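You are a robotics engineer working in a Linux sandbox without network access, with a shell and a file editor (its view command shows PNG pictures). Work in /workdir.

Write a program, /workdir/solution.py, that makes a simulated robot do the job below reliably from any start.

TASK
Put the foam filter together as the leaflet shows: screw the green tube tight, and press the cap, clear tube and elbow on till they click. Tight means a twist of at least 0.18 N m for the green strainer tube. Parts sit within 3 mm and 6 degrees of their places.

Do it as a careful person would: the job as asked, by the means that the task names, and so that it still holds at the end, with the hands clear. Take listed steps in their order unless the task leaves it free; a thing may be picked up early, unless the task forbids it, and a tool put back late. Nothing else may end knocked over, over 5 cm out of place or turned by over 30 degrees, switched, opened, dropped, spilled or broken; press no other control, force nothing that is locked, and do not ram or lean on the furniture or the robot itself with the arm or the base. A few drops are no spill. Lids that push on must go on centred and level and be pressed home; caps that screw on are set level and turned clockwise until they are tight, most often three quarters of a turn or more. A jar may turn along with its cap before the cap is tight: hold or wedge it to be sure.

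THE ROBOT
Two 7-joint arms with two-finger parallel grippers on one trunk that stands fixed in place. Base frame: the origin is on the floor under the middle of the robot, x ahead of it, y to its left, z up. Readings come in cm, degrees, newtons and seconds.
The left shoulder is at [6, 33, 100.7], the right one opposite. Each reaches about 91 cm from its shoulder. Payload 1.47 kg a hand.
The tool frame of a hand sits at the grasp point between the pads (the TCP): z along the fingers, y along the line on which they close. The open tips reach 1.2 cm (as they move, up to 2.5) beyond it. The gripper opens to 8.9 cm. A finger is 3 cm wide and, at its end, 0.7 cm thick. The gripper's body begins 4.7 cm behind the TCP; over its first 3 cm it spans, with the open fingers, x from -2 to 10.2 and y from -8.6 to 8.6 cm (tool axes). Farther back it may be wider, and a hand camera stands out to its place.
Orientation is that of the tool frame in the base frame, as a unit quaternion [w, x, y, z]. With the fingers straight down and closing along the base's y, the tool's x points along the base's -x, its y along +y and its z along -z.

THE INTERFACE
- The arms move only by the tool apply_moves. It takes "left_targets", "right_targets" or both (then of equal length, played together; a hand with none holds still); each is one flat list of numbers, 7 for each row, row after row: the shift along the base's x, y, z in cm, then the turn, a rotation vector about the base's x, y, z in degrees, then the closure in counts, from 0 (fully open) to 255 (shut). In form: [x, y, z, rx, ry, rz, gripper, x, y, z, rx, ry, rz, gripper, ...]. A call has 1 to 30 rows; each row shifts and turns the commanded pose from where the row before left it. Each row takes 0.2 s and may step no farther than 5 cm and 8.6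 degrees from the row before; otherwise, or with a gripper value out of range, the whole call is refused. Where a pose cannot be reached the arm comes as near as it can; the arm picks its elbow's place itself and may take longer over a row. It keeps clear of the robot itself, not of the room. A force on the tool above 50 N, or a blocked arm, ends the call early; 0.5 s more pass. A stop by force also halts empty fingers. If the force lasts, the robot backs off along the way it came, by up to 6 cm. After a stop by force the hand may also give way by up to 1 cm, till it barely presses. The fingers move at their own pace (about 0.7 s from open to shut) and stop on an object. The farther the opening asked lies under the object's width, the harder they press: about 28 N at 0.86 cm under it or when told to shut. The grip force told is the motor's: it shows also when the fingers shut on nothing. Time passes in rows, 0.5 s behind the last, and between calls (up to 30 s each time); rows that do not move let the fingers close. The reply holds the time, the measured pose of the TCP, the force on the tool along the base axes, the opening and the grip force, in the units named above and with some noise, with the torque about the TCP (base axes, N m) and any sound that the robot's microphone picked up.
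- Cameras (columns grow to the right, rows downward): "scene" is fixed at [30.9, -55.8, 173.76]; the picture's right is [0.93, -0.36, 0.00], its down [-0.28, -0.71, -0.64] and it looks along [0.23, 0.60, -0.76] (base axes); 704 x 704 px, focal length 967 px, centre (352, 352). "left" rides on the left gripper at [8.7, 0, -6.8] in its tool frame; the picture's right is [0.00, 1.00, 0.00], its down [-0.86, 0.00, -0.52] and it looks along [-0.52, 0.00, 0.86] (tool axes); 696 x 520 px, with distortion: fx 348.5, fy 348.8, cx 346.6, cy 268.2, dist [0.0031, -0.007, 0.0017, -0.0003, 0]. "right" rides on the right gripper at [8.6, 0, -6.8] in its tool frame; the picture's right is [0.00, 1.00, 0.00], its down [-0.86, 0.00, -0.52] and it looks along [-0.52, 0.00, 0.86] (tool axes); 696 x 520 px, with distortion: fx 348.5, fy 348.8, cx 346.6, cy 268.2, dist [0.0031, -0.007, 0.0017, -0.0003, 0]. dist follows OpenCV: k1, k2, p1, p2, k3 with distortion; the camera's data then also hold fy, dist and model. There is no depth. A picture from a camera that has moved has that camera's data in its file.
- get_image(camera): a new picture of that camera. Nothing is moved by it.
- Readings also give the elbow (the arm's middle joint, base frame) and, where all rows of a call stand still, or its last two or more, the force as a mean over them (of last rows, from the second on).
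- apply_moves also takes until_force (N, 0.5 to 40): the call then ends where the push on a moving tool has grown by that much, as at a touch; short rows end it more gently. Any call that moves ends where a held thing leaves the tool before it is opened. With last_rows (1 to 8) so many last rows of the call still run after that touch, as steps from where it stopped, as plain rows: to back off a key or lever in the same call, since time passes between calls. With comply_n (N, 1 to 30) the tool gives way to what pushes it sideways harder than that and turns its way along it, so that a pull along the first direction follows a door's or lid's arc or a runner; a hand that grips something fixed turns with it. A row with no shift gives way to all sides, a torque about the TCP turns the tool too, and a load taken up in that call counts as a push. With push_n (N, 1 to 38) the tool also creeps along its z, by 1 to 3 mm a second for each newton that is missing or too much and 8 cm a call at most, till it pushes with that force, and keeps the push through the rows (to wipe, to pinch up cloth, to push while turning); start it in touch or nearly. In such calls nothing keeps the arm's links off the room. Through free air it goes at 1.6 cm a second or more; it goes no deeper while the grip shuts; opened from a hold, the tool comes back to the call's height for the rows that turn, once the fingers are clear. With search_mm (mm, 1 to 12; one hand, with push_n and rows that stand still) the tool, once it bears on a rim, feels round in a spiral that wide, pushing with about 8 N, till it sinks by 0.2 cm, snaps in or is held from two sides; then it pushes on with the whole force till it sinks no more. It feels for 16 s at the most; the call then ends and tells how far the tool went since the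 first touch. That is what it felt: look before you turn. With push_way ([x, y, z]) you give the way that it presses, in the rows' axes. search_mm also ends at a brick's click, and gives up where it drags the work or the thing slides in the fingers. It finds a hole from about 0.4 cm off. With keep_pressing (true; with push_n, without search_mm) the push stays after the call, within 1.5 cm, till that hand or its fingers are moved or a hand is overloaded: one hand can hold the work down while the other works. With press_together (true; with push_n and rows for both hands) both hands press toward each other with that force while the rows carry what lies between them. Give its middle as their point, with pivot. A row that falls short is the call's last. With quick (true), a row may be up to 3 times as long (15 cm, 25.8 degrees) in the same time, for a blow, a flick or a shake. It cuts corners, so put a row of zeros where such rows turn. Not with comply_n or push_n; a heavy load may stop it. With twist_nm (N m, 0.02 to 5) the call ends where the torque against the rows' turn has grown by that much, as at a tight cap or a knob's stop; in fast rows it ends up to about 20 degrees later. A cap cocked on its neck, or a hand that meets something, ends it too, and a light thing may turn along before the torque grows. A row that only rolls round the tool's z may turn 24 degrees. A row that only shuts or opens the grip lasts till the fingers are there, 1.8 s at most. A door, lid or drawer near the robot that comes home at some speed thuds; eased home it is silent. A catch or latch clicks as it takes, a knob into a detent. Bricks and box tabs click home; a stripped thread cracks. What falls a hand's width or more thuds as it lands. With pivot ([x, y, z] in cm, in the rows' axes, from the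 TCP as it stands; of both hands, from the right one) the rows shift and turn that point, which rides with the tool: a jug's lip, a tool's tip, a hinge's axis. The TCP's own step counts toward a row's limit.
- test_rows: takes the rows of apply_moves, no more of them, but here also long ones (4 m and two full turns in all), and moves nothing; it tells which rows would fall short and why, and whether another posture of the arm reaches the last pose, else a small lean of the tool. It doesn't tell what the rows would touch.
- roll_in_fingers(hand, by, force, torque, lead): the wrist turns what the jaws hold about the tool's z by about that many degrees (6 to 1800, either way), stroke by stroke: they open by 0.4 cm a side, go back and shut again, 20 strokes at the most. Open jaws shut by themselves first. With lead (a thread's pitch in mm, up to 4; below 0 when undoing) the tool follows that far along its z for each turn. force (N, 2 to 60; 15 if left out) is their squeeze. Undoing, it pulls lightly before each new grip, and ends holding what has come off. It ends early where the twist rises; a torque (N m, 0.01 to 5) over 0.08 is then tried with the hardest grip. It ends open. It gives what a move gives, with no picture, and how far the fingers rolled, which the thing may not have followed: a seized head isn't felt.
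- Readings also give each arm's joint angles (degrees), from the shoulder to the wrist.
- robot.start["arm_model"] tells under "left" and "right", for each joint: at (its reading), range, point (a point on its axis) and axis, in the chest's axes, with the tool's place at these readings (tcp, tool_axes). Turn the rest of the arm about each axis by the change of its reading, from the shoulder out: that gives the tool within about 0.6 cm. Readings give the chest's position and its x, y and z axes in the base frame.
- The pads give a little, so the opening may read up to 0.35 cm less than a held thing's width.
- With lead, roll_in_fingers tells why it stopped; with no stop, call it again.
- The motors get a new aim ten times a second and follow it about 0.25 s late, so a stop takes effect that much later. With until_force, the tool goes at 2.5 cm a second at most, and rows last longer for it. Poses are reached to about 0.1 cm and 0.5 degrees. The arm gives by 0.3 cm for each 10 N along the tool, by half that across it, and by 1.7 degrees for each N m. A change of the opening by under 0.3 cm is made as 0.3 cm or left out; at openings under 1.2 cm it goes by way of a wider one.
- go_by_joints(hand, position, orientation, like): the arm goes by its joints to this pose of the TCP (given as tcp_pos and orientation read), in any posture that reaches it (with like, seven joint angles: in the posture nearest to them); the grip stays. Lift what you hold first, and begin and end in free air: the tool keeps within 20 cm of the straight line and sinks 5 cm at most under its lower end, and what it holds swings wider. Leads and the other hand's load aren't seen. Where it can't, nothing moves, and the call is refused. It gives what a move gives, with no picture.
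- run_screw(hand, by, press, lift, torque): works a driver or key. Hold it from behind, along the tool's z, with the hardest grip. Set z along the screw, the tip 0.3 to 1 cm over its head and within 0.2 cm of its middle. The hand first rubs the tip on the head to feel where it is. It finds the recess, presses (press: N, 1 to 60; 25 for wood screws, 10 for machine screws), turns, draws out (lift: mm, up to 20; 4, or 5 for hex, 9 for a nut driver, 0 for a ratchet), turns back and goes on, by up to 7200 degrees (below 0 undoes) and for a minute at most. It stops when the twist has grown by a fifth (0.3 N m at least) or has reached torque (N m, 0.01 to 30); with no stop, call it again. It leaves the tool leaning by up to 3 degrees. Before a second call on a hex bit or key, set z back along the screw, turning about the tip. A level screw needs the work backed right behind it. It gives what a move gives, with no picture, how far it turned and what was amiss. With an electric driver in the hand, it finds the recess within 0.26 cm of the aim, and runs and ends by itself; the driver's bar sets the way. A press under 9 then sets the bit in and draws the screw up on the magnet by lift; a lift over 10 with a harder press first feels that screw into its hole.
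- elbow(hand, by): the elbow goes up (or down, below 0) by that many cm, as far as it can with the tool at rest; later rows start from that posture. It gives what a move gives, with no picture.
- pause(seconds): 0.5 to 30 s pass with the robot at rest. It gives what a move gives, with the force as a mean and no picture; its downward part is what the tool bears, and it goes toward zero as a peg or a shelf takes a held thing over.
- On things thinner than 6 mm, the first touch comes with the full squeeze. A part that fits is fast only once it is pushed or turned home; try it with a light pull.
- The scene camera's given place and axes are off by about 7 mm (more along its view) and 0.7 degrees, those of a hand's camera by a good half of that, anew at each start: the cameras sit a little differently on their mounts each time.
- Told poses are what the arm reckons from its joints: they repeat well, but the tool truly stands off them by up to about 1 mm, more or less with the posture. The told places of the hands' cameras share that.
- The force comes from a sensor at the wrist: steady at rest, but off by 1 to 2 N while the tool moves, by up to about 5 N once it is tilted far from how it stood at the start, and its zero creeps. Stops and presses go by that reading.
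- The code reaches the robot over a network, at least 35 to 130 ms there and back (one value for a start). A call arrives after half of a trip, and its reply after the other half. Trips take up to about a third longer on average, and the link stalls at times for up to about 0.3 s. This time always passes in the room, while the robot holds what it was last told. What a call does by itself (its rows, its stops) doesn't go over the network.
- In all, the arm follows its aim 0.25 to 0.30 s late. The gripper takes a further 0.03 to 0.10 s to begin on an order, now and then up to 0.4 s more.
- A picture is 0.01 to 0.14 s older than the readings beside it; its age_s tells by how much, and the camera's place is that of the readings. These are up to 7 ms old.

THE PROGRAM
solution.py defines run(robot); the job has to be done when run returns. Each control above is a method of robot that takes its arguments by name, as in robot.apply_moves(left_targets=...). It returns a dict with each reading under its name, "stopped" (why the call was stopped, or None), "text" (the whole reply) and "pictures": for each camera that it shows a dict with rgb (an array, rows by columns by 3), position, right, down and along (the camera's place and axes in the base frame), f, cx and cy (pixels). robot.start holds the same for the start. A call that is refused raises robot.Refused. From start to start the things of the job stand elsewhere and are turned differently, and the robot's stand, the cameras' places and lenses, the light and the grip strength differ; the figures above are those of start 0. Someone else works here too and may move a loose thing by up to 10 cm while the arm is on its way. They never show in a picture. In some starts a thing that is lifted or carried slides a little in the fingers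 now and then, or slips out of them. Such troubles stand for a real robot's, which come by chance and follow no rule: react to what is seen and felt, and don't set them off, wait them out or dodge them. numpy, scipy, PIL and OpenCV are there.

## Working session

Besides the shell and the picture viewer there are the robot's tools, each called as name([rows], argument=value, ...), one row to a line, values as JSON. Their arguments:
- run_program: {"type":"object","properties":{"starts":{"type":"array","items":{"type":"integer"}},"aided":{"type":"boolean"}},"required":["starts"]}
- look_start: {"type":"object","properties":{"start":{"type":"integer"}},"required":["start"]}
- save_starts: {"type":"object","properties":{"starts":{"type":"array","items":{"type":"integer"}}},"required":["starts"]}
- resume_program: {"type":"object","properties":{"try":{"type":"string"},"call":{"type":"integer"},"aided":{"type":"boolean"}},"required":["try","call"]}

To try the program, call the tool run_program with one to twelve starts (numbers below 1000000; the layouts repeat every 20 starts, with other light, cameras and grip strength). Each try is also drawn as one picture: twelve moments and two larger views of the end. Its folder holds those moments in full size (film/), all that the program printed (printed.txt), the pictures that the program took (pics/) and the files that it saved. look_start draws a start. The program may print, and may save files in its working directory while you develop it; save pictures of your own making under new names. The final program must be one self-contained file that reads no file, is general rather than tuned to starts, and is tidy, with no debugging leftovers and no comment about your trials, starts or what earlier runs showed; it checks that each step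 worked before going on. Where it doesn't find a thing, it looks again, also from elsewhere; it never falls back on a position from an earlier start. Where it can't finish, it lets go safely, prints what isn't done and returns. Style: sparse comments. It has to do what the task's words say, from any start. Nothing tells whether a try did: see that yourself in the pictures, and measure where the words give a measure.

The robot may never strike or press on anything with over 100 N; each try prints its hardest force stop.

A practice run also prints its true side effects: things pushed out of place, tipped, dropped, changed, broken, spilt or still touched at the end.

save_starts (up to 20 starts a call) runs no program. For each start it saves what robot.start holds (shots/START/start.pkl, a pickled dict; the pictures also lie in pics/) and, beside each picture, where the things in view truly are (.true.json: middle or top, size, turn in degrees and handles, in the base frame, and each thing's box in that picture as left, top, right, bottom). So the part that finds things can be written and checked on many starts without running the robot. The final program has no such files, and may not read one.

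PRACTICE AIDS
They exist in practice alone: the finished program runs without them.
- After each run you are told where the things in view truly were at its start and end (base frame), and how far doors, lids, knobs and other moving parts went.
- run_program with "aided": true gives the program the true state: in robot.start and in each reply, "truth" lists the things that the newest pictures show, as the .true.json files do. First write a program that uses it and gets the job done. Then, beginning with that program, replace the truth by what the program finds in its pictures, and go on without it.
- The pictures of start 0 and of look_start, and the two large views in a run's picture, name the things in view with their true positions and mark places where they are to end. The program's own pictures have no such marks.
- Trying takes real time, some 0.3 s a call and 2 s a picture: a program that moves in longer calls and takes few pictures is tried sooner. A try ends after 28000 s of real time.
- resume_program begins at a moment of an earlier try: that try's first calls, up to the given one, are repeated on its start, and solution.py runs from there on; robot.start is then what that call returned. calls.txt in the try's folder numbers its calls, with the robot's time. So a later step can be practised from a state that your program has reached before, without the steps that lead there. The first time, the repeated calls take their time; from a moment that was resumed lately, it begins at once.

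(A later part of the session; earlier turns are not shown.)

```bash
cd /workdir && cat dev/vis0.py dev/dims.py dev/mont.py; cat solution.py | tail -n 120
```

```text
import numpy as np, cv2, pickle
from scipy.spatial.transform import Rotation as Rot
from scipy.ndimage import map_coordinates
def rv(v): return Rot.from_rotvec(v).as_matrix()
def tip(gap): return np.sqrt(30.25-(gap/2-0.9)**2)-3.0
class View:
    def __init__(s, f):
        o=pickle.load(open(f,'rb')); s.f=f; s.o=o
        s.cam,P=list(o['pictures'].items())[0]
        s.rgb=P['rgb']; s.img=cv2.GaussianBlur(P['rgb'].astype(np.float32),(0,0),0.7)
        s.p=np.array(P['position']); R=np.column_stack([P['right'],P['down'],P['along']]); u,_,vt=np.linalg.svd(R); s.R=u@vt
        s.k=(P['f'],P.get('fy',P['f']),P['cx'],P['cy']); s.d=P.get('dist',np.zeros(5))
        st=o['state']; s.tcp=np.array(st[s.cam+'_tcp_pos']); q=st[s.cam+'_orientation']; s.TR=Rot.from_quat([*q[1:],q[0]]).as_matrix(); s.gap=st[s.cam+'_finger_gap']
    def pose(s,c): return s.p+s.R@c[:3], s.R@rv(c[3:])
    def proj(s,X,c):
        p,R=s.pose(c); Y=(X-p)@R; x=Y[:,0]/Y[:,2]; y=Y[:,1]/Y[:,2]; r2=x*x+y*y
        k1,k2,p1,p2,k3=s.d; g=1+r2*(k1+r2*(k2+r2*k3))
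        return np.column_stack([s.k[0]*(x*g+2*p1*x*y+p2*(r2+2*x*x))+s.k[2]-.5, s.k[1]*(y*g+p1*(r2+2*y*y)+2*p2*x*y)+s.k[3]-.5])
    def edges(s,uv,n,rng):
        t=np.arange(-rng-1,rng+1.01,0.5)
        tang=np.column_stack([-n[:,1],n[:,0]])
        prof=0
        for a in (-1,0,1):
            P=(uv+a*tang)[:,None]+t[None,:,None]*n[:,None]
            prof=prof+cv2.remap(s.img,P[...,0].astype(np.float32),P[...,1].astype(np.float32),cv2.INTER_CUBIC,borderMode=cv2.BORDER_REPLICATE)/3
        g=np.linalg.norm(prof[:,2:]-prof[:,:-2],axis=2); t=t[1:-1]
        pk=(g[:,1:-1]>=g[:,:-2])&(g[:,1:-1]>=g[:,2:])
        sc=np.where(pk,np.sqrt(g[:,1:-1])*np.exp(-0.5*(t[1:-1]/rng)**2),0)
        i=sc.argmax(1)+1; r=np.arange(len(i)); a,b,c=g[r,i-1],g[r,i],g[r,i+1]
        off=t[i]+0.25*(a-c)/np.minimum(a-2*b+c,-1e-6)
        return off,np.where(sc.max(1)>0,b,0)
def inside(solids,Q,eps=0.03):
    r=np.hypot(Q[...,0],Q[...,1]); z=Q[...,2]; m=np.zeros(r.shape,bool)
    for z0,z1,ra,rb,ri in solids:
        m|=(z>z0+eps*0.5)&(z<z1-eps*0.5)&(r<ra+(rb-ra)*(z-z0)/(z1-z0)-eps)&(r>ri+(eps if ri else -1))
    return m
STEPS=np.concatenate([np.arange(0.1,2,0.1),np.arange(2,14,0.2)])
def hidden(X,cam,bodies,view):
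    d=cam-X; d/=np.linalg.norm(d,axis=1)[:,None]
    Q=X[:,None]+STEPS[None,:,None]*d[:,None]; m=np.zeros(len(X),bool)
    for sol,p in bodies: m|=inside(sol,Q-p).any(1)
    Q=(cam-d[:,None]*np.arange(4,14,0.2)[None,:,None]-view.tcp)@view.TR
    m|=((abs(Q[...,0])<2.1)&(abs(Q[...,1])>view.gap/2-0.5)&(abs(Q[...,1])<view.gap/2+2.5)&(Q[...,2]<tip(view.gap)+0.5)).any(1)
    return m
import sys,glob; sys.path.insert(0,'dev')
from vis0 import *
from base import SHORT
from scipy.optimize import least_squares
# circles (r,z), sides (r,z0,z1)
C={'foot':[(5.3,0),(5.3,1.0),(1.05,1.8),(1.05,4.2),(0.85,4.4),(0.5,5.7),(0.4,5.8)],
 'cart':[(2.8,0),(2.8,2.6),(1.2,2.6),(1.2,0)],
 'blk':[(2.8,0),(2.8,2.2),(1.3,2.2),(1.3,0)],'blu':[(2.8,0),(2.8,1.8),(1.3,1.8),(1.3,0)],'yel':[(2.8,0),(2.8,1.6),(1.3,1.6),(1.3,0)],
 'green':[(1.9,0),(1.9,0.7),(1.2,7.4),(0.85,7.4)],'stone':[(0.7,0),(0.7,3.0)],'cap':[(2.3,0),(2.3,1.4),(0.7,2.4),(0.7,1.6)],'clear':[(0.9,0),(0.9,6.0)],'elb':[(1.2,0),(1.2,1.2)]}
SIDE={'foot':[(1.05,2,4.1),(0.5,4.6,5.6)],'green':[(1.2,1,7.2)],'stone':[(0.7,.2,2.8)],'clear':[(0.9,.2,5.8)]}
def solids(k):
    c=C[k]
    if k=='foot': return [(0,c[1][1],c[0][0],c[1][0],0),(c[1][1]-.05,c[2][1],c[1][0],c[2][0],0),(1,c[3][1],c[3][0],c[3][0],0),(c[3][1]-.05,c[4][1],c[3][0],c[4][0],0),(4,c[5][1],c[5][0],c[5][0],0)]
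    if k in('cart','blk','blu','yel'): return [(0,c[1][1],c[0][0],c[1][0],c[2][0])]
    if k=='green': return [(0,c[1][1],c[0][0],c[1][0],0),(0,c[2][1],c[2][0],c[2][0],c[3][0])]
    if k=='cap': return [(0,c[1][1],c[0][0],c[1][0],0),(c[1][1]-.05,1.6,c[1][0],c[1][0]-.2,0),(0,c[2][1],c[2][0],c[2][0],0)]
    if k=='elb': return [(0,1.2,1.2,1.2,0),(1.1,3.5,1.0,1.0,0)]
    return [(0,c[1][1],c[0][0],c[1][0],0)]
V=[View(f) for f in sorted(glob.glob('runs/003*/snap*'))[:19]]
pos={}
for v in V:
    for t in v.o['truth']:
        if t['name'] in SHORT: pos.setdefault(SHORT[t['name']],np.array([*t['centre'][:2],t['foot_top_z'][0]]))
pos0={k:p.copy() for k,p in pos.items()}
cor={'left':np.zeros(6),'right':np.zeros(6)}
C={k:np.array(c,float) for k,c in C.items()}; C0={k:c.copy() for k,c in C.items()}
SIDE={k:np.array(c,float) for k,c in SIDE.items()}
keys=list(pos)
def pack(): return np.concatenate([cor['left'],cor['right']]+[pos[k][:2] for k in keys]+[C[k].ravel() for k in keys]+[SIDE[k][:,0] for k in SIDE])
def unpack(x):
    cor['left'][:]=x[:6]; cor['right'][:]=x[6:12]; i=12
    for k in keys: pos[k][:2]=x[i:i+2]; i+=2
    for k in keys: n=C[k].size; C[k][:]=x[i:i+n].reshape(-1,2); i+=n
    for k in SIDE: n=len(SIDE[k]); SIDE[k][:,0]=x[i:i+n]; i+=n
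def pts(k,kind,j,a,z):
    r,zz=(C[k][j] if kind=='c' else (SIDE[k][j,0],z))
    return pos[k]+np.column_stack([r*np.cos(a),r*np.sin(a),zz+0*a])
x0=pack()
for it,rng in enumerate([14,10,6,4,3,2.5,2,2,1.5,1.5]):
    obs=[]
    for v in V:
        c=cor[v.cam]; cam=v.pose(c)[0]; B=[(solids(k),pos[k]) for k in keys]
        for k in keys:
            if np.linalg.norm(pos[k]-cam)>(26 if 'survey' not in v.f else 60): continue
            if it<3 and k not in('yel','blu','blk','stone','green','cap'): continue
            items=[('c',j,np.linspace(0,2*np.pi,48,endpoint=False),None) for j in range(len(C[k]))]
            for j,(r,z0,z1) in enumerate(SIDE.get(k,[])):
                d=cam-pos[k]; a0=np.arctan2(d[1],d[0]); q=r/np.hypot(d[0],d[1])
                if q<.7:
                    for sg in(-1,1): items.append(('s',j,np.full(10,a0+sg*np.arccos(q)),np.linspace(z0,z1,10)))
            for kind,j,a,z in items:
                X=pts(k,kind,j,a,z); T=np.column_stack([-np.sin(a),np.cos(a),0*a]) if kind=='c' else np.tile([0,0,1.],(len(a),1))
                uv=v.proj(X,c); t=v.proj(X+.01*T,c)-uv; n=np.column_stack([t[:,1],-t[:,0]]); n/=np.linalg.norm(n,axis=1)[:,None]
                ok=(uv[:,0]>8)&(uv[:,0]<688)&(uv[:,1]>8)&(uv[:,1]<512)&((X-cam)@v.R[:,2]>1)
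                if not ok.any(): continue
                ok&=~hidden(X,cam,[b for b in B if np.linalg.norm(b[1]-pos[k])<13],v)
                off,g=v.edges(uv,n,rng); ok&=g>3
                if ok.any(): obs.append((v,k,kind,j,a[ok],None if z is None else z[ok],(uv+off[:,None]*n)[ok],n[ok],np.minimum(g[ok]/15,1)))
    sig=np.r_[[.4]*3,[.007]*3,[.4]*3,[.007]*3,[.05]*(2*len(keys))]
    sd=np.concatenate([np.where((C0[k]==0),1e-4,(.15 if it>3 else 1e-3)).ravel() for k in keys]+[np.full(len(SIDE[k]),.1 if it>3 else 1e-3) for k in SIDE])
    sig=np.r_[sig,sd]
    def res(x):
        unpack(x)
        return np.concatenate([((v.proj(pts(k,kind,j,a,z),cor[v.cam])-u)*n).sum(1)*w for v,k,kind,j,a,z,u,n,w in obs])
    x=pack()
    r=res(x); J=np.column_stack([(res(x+1e-4*e)-r)/1e-4 for e in np.eye(len(x))]); dx=0*x
    for _ in range(8):
        w=1/(1+((r+J@dx)/(rng/4))**2)/4
        dx=np.linalg.solve(J.T@(J*w[:,None])+np.diag(sig**-2),-J.T@(w*r)-(x-x0)/sig**2)
    r=res(x+dx); print(it,len(r),np.median(abs(r)).round(3))
np.set_printoptions(precision=3,suppress=True,linewidth=200)
for c in cor: print(c,cor[c][:3],np.degrees(cor[c][3:]))
for k in keys: print(k,pos[k]-pos0[k],C[k].round(2).tolist(),SIDE[k][:,0] if k in SIDE else '')
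tiles=[]
for name,k in [('012','foot'),('011','foot'),('016','green'),('015','green'),('018','clear'),('019','stone'),('004','cart'),('006','yel'),('008','blk'),('010','blu'),('019','cap'),('003','cart')]:
    v=[v for v in V if 'snap_'+name in v.f][0]; O=[o for o in obs if o[0] is v and o[1]==k]
    if not O: tiles.append(np.zeros((400,400,3),'uint8')); continue
    U=np.vstack([v.proj(pts(*o[1:6]),cor[v.cam]) for o in O]); c=(U.max(0)+U.min(0))/2; h=(U.max(0)-U.min(0)).max()/2+8; sc=200/h
    t=cv2.warpAffine(v.rgb,np.array([[sc,0,200-sc*c[0]],[0,sc,200-sc*c[1]]]),(400,400),flags=cv2.INTER_CUBIC)
    for u in U: cv2.circle(t,tuple(np.round((u-c)*sc+200).astype(int)),1,(255,0,0),-1)
    tiles.append(t)
cv2.imwrite('/tmp/m.png',np.vstack([np.hstack(tiles[i:i+4]) for i in (0,4,8)])[...,::-1])
import sys,pickle,glob,numpy as np
from PIL import Image, ImageDraw
def load(f):
    if f.endswith('.pkl'):
        o=pickle.load(open(f,'rb')); return Image.fromarray(list(o['pictures'].values())[0]['rgb'])
    return Image.open(f).convert('RGB')
def mont(files,cols,out='/tmp/m.png',crop=None,scale=1):
    ims=[load(f) for f in files]
    if crop: ims=[i.crop(crop) for i in ims]
    ims=[i.resize((int(i.width*scale),int(i.height*scale)),Image.LANCZOS) for i in ims]
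    w=max(i.width for i in ims);h=max(i.height for i in ims)
    M=Image.new('RGB',(w*cols,h*((len(ims)+cols-1)//cols)))
    for k,(i,f) in enumerate(zip(ims,files)):
        ImageDraw.Draw(i).text((2,2),f.split('/')[-1],fill=(255,0,255))
        M.paste(i,((k%cols)*w,(k//cols)*h))
    M.save(out)
if __name__=='__main__':
    cols=int(sys.argv[1]); scale=float(sys.argv[2]); crop=None if sys.argv[3]=='-' else tuple(map(int,sys.argv[3].split(',')))
    mont(sys.argv[5:],cols,sys.argv[4],crop,scale)
        return s.by(h, [0, 0, 0], still=still)
    def show(s, h, tag=''):
        o = s.last
        print(tag, 't', o['clock'], 'p', o[h + '_tcp_pos'], 'F', o.get(h + '_mean force', o[h + '_contact_force']), 'M', o[h + '_moment'], 'gap', o[h + '_finger_gap'], o[h + '_finger_force'])
    def joints(s, h, tag=''):
        o = s.last
        print(tag, o[h + '_tcp_pos'], o[h + '_joint angles'], o[h + '_elbow'])
    def snap(s, c, tag=''):
        o = s.r.get_image(camera=c)
        s.n += 1
        s.note(o)
        o['state'] = {k: v for k, v in s.last.items() if k not in ('pictures', 'truth', 'text', 'arm_model')}
        pickle.dump(o, open(f'snap_{s.n:03d}_{c}_{tag}.pkl', 'wb'))
        return o
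    def azim(s, h, p):
        return np.degrees(np.arctan2(p[1] - SH[h][1], p[0] - SH[h][0]))
    def ready(s, h):
        p = [52, 33 if h == 'left' else -33, 100]
        s.last = s.r.go_by_joints(hand=h, position=p, orientation=R2quat(ori(0, 30)), like=[0, -10, 0, 110, 0, 60, 0])
        s.remarks(); s.joints(h, 'ready')
    def look(s, h, target, dist, az, tilt, tag):
        R = ori(az, tilt)
        along = R @ np.array([-0.52, 0, 0.86])
        p = target - dist * along - R @ np.array([8.7, 0, -6.8])
        s.go(h, p, R, still=2)
        s.joints(h, f'{tag} {np.round(s.pos(h) - p, 2)} {np.round(vec(s.rot(h) @ R.T), 2)}')
        return s.snap(h, tag)

def tip(gap): return np.sqrt(30.25-(gap/2-0.9)**2)-3.0
def hold_offset(R, width, zc, u=0.):
    """TCP minus the part's bottom centre."""
    fwd = np.cross(R[:, 1], [0, 0, -1.]); fwd = -fwd if fwd @ R[:, 0] < 0 else fwd
    return np.array([0, 0, zc]) - u * fwd - R @ np.array([-1.5, 0, tip(width)])
def base_of(b, k):
    t = b.T[k]; y = np.radians(t['yaw']); e = 0.7 * (k == 'elb'); return np.array([t['centre'][0] - e * np.cos(y), t['centre'][1] - e * np.sin(y), t['foot_top_z'][0]])
def tell(b, *ks):
    for k in ks: t = b.T[k]; print('    ', k, t['centre'], t['foot_top_z'], 'yaw', t['yaw'], 'tilt', t['tilt'])
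def pick(b, h, k, width, zc, squeeze, tilt=40, az=None, u=0., lift=8):
    p = base_of(b, k); a = b.azim(h, p) if az is None else az; R = ori(a, tilt)
    g = p + hold_offset(R, width, zc, u)
    b.go(h, [*b.pos(h)[:2], max(b.pos(h)[2], 90)])
    b.go(h, [g[0], g[1], max(90, b.pos(h)[2])], R, g=counts(min(8.8, width + 2)))
    b.go(h, g + [0, 0, 4], R); b.snap(h, k + '_pre')
    p = base_of(b, k); g = p + hold_offset(R, width, zc, u)
    b.go(h, g, R, step=1.5); b.go(h, g, R); b.show(h, 'at')
    b.grip(h, counts(max(0, width - squeeze)), 3); b.show(h, 'grip')
    b.by(h, [0, 0, lift], 4, still=3); b.show(h, 'lifted')
    b.snap(h, k + '_held'); tell(b, k)
def over(b, h, k, width, zc, z, tilt=40, az=None, u=0., high=92):
    f = base_of(b, 'foot'); a = b.azim(h, f) if az is None else az; R = ori(a, tilt)
    g = f + [0, 0, z] + hold_offset(R, width, zc, u)
    high = max(high, g[2] + 1)
    b.go(h, [*b.pos(h)[:2], high]); b.go(h, [g[0], g[1], high], R)
    b.go(h, g, R, step=2); b.go(h, g, R, still=3); b.snap(h, k + '_over'); tell(b, k, 'foot'); b.show(h, 'over'); b.joints(h)
def sink(b, h, n, d=0.2, lim=10):
    for i in range(n):
        o = b.by(h, [0, 0, -d], still=3); b.show(h, 'sink')
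        if o[h + '_mean force'][2] > lim: break

def give(R, F):
    """Aim offset that makes the hand push with F."""
    return R @ (np.array([0.015, 0.015, 0.03]) * (R.T @ np.asarray(F, float)))
class Aim:
    def __init__(s, b, h): s.b, s.h = b, h; s.sync()
    def sync(s): s.p, s.R = s.b.pos(s.h), s.b.rot(s.h)
    def path(s, poses, still=2, **kw):
        rows = []
        for p, R, g in poses:
            rows.append([*(p - s.p), *vec(R @ s.R.T), g]); s.p, s.R = np.array(p), R; s.b.g[s.h] = g
        rows += [[0] * 6 + [g]] * still
        o = s.b.rows(s.h, rows, **kw)
        if 'now the measured' in o['text'] or 'out of reach' in o['text']: s.sync()
        return o
def twist(b, h, axis, n=1):
    v = []
    for i in range(n):
        if i: b.last = b.r.pause(seconds=0.5)
        o = b.last; F = np.array(o.get(h + '_mean force', o[h + '_contact_force'])); M = np.array(o[h + '_moment']); r = np.array([*(b.pos(h)[:2] - axis[:2]), 0]) / 100
        v.append(round(float(M[2] + np.cross(r, F)[2]), 3))
    return v

def press(b, h, k, top=38, extra=0):
    A = Aim(b, h); R = A.R; p0 = A.p.copy()
    fw = b.pos(h) - SH[h]; slope = -fw[2] / np.hypot(*fw[:2]) + 0.05; fw[2] = 0; fw /= np.linalg.norm(fw)
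    b.by(h, [0, 0, 0], still=3); F0 = np.array(b.last[h + '_mean force']) * [1, 1, 0] * 0
    heard = None
    for i in range(16):
        F = np.array(b.last[h + '_mean force']) - F0
        dz = 0.3 if F[2] < 2 else 0.6
        d = np.array([0, 0, -dz]) + np.array([F[0], F[1], 0]) * (abs(F[:2]).max() > 1) / 30 - slope * dz * fw * (F[2] > 2)
        o = A.path([(A.p + d, R, b.g[h])], still=3); b.show(h, f'press {A.p.round(2)}')
        if 'snap' in o['text'] and heard is None: heard = i
        if (heard is not None and i >= heard + extra) or o[h + '_mean force'][2] > top: break
    b.joints(h); b.snap(h, 'pressed'); tell(b, k)
    p1 = A.p.copy(); p2 = b.pos(h) + [0, 0, 0.2]
    A.path([(p1 + (p2 - p1) * t, R, b.g[h]) for t in (.25, .5, .75, 1)], still=2); b.show(h, 'eased')
def corner_to(b, h, gap, xy, z, R):
    return np.array([*xy[:2], z]) - R @ np.array([-1.5, 0, tip(gap)])

def run(robot):
    b = Bot(robot)
    for h in ('left', 'right'):
        s = 1 if h == 'left' else -1
        R = ori(0, 27); p = np.array([56, 22 * s, 117.]) - R @ np.array([8.7, 0, -6.8])
        b.last = robot.go_by_joints(hand=h, position=list(p + [0, 8 * s, 0]), orientation=R2quat(R), like=[0, -10, 0, 110, 0, 60, 0])
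        b.remarks(); b.joints(h, 'ready'); print(b.last['clock'])
    for h, ks in (('left', ('cart', 'yel', 'blk', 'blu')), ('right', ('green', 'cap', 'elb', 'clear'))):
        s = 1 if h == 'left' else -1
        b.snap(h, 'survey')
        c = np.mean([b.tp(k) for k in ks if k in b.T], axis=0); a = b.azim(h, c)
        b.look(h, c, 27, a + 40 * s, 12, 'cal')
        b.look(h, c - [2, 0, 0], 25, a - 40 * s, 38, 'cal')
        c = b.tp('foot'); a = b.azim(h, c)
        b.look(h, c + [0, 0, 1], 24, a, 45, 'foot')
        b.go(h, [50, 33 * s, 100], ori(0, 30))
    if abs(b.tp('foot')[0] - 59.8) < .2:
        b.go('right', [55, -12, 100], ori(0, 40), g=counts(5.6), still=3)
        b.go('left', [52, 20, 97], ori(-90, 85), still=3); b.snap('left', 'hand')
        b.go('right', [55, -12, 100], ori(90, 40), still=3); b.snap('left', 'hand')
        b.go('right', [55, -12, 100], ori(45, 0), still=3); b.snap('left', 'hand')
```

```bash
cd /workdir && ls runs/010_start1 runs/009_start13 && python3 dev/mont.py 3 0.75 - /tmp/m.png runs/010_start1/snap_*.pkl
```

```text
runs/009_start13:
calls.txt
film
film.png
pics
printed.txt
snap_001_right_.pkl
snap_002_right_loose.pkl
snap_003_right_pressed.pkl
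snap_004_right_done.pkl
snap_005_right_.pkl
snap_006_right_clear_pre.pkl
snap_007_right_clear_held.pkl
snap_008_right_clear_over.pkl
snap_009_right_loose.pkl
snap_010_right_pressed.pkl
snap_011_right_done.pkl
snap_012_right_.pkl
snap_013_right_elb_pre.pkl
snap_014_right_elb_held.pkl
snap_015_right_elb_over.pkl
snap_016_right_loose.pkl
snap_017_right_pressed.pkl
snap_018_right_done.pkl
snap_019_left_.pkl
snap_020_scene_.pkl
solution.py

runs/010_start1:
calls.txt
film
film.png
pics
printed.txt
snap_001_left_survey.pkl
snap_002_left_cal.pkl
snap_003_left_cal.pkl
snap_004_left_foot.pkl
snap_005_right_survey.pkl
snap_006_right_cal.pkl
snap_007_right_cal.pkl
snap_008_right_foot.pkl
snap_009_left_hand.pkl
snap_010_left_hand.pkl
snap_011_left_hand.pkl
solution.py
```

View /tmp/m.png

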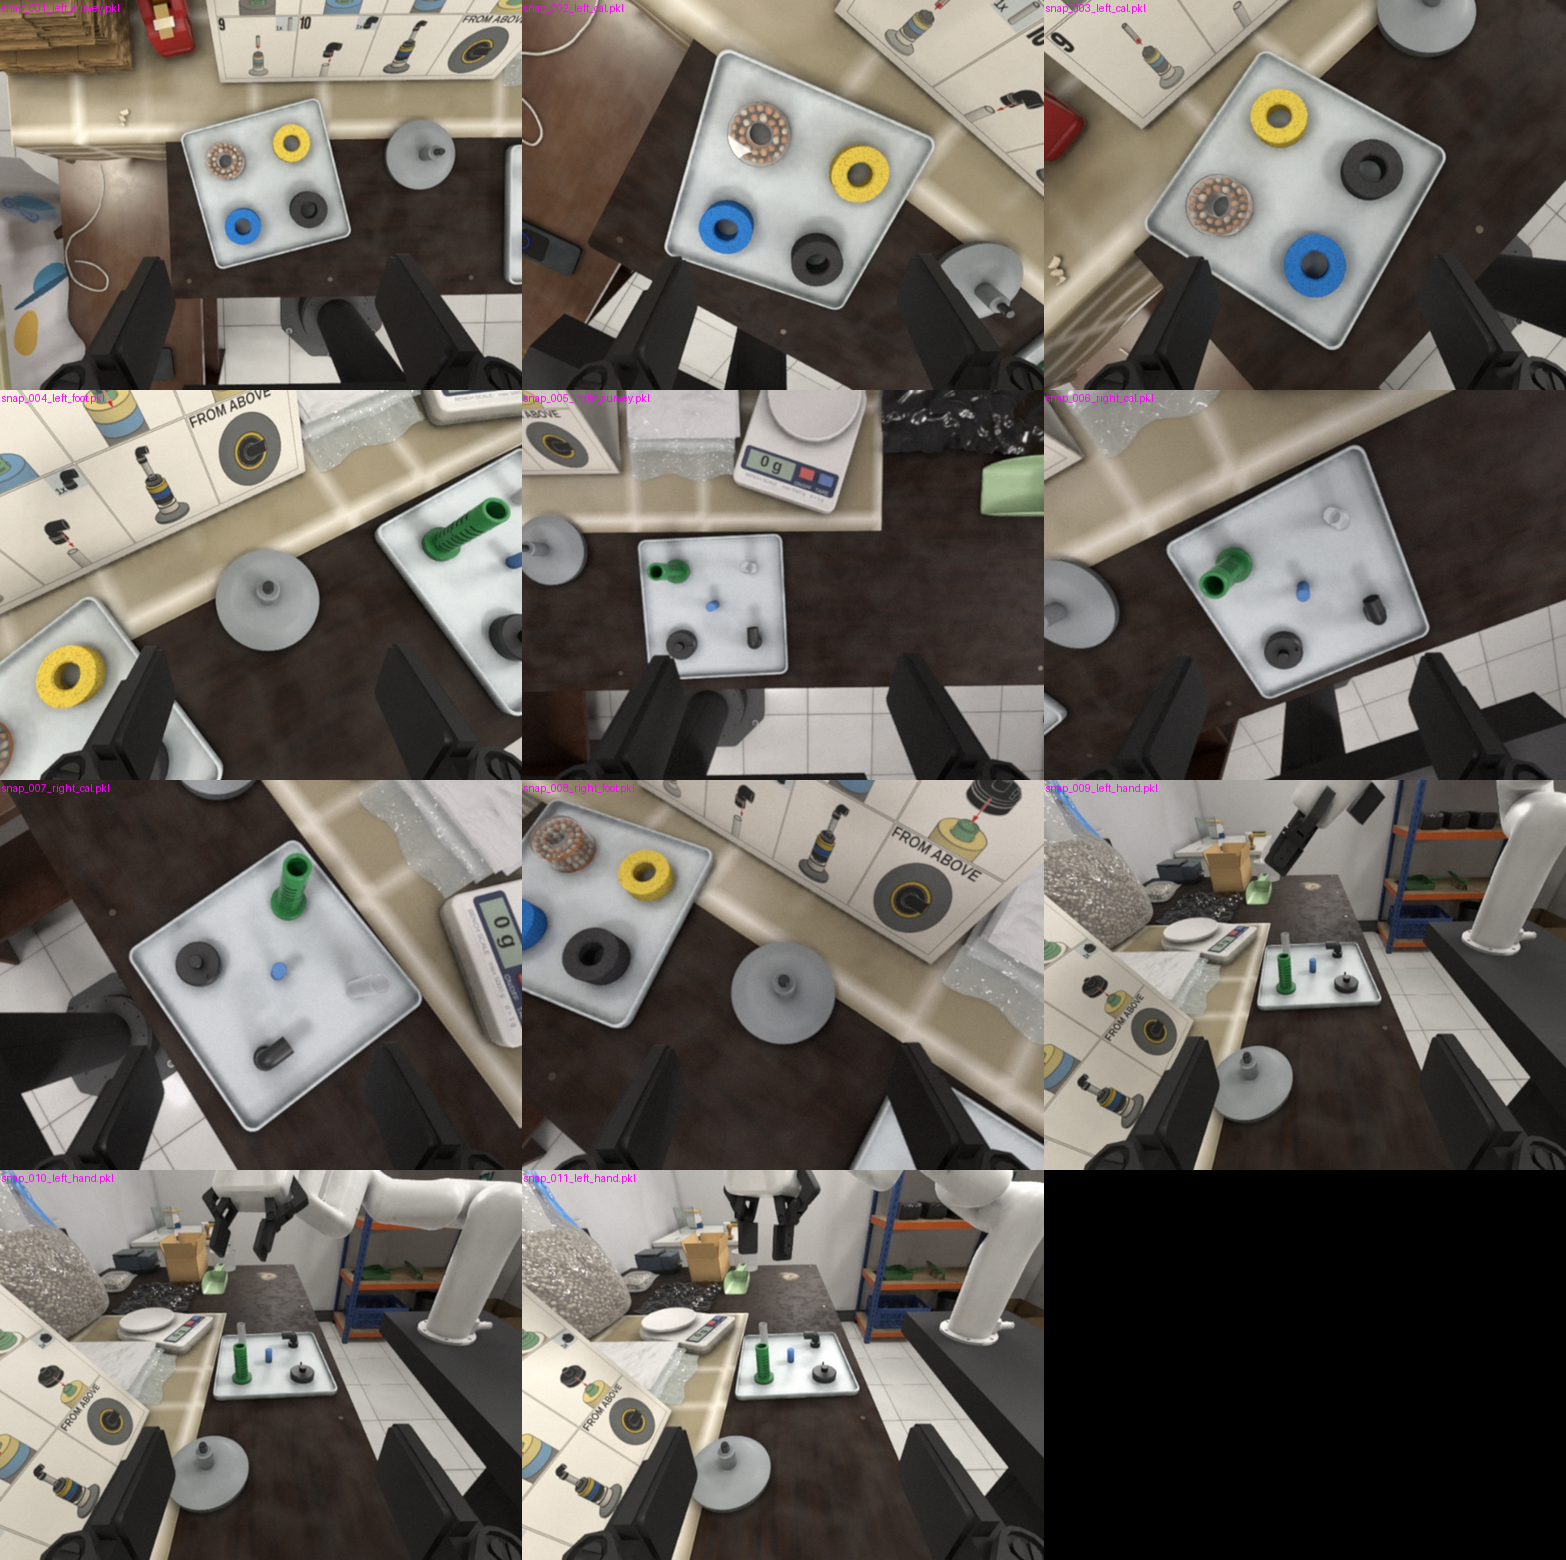

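```bash
cd /workdir && ls runs/004_start13 runs/008_start13 | grep snap; python3 dev/mont.py 4 0.7 - /tmp/m.png runs/004_start13/snap_*{pre,held,over}.pkl runs/008_start13/snap_*over.pkl runs/009_start13/snap_*over.pkl; python3 dev/mont.py 4 0.7 - /tmp/m2.png runs/009_start13/snap_*.pkl
```

```text
snap_001_left_cart_pre.pkl
snap_002_left_cart_held.pkl
snap_003_left_cart_over.pkl
snap_004_left_cart_done.pkl
snap_005_right_green_pre.pkl
snap_006_right_green_held.pkl
snap_007_right_green_over.pkl
snap_008_left_side.pkl
snap_009_right_green_on.pkl
snap_001_right_.pkl
snap_002_left_.pkl
snap_003_left_blk_pre.pkl
snap_004_left_blk_held.pkl
snap_005_left_blk_over.pkl
snap_006_left_done.pkl
snap_007_left_blu_pre.pkl
snap_008_left_blu_held.pkl
snap_009_left_blu_over.pkl
snap_010_left_done.pkl
snap_011_left_yel_pre.pkl
snap_012_left_yel_held.pkl
snap_013_left_yel_over.pkl
snap_014_left_done.pkl
snap_015_right_.pkl
snap_016_right_stone_pre.pkl
snap_017_right_stone_held.pkl
snap_018_right_stone_over.pkl
snap_019_right_done.pkl
snap_020_right_.pkl
snap_021_right_cap_pre.pkl
snap_022_right_cap_held.pkl
snap_023_right_cap_over.pkl
snap_024_right_done.pkl
snap_025_right_.pkl
snap_026_right_clear_pre.pkl
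snap_027_right_clear_held.pkl
snap_028_right_clear_over.pkl
snap_029_right_done.pkl
snap_030_right_.pkl
snap_031_right_elb_pre.pkl
snap_032_right_elb_held.pkl
snap_033_right_elb_over.pkl
snap_034_right_done.pkl
snap_035_left_.pkl
snap_036_scene_.pkl
```

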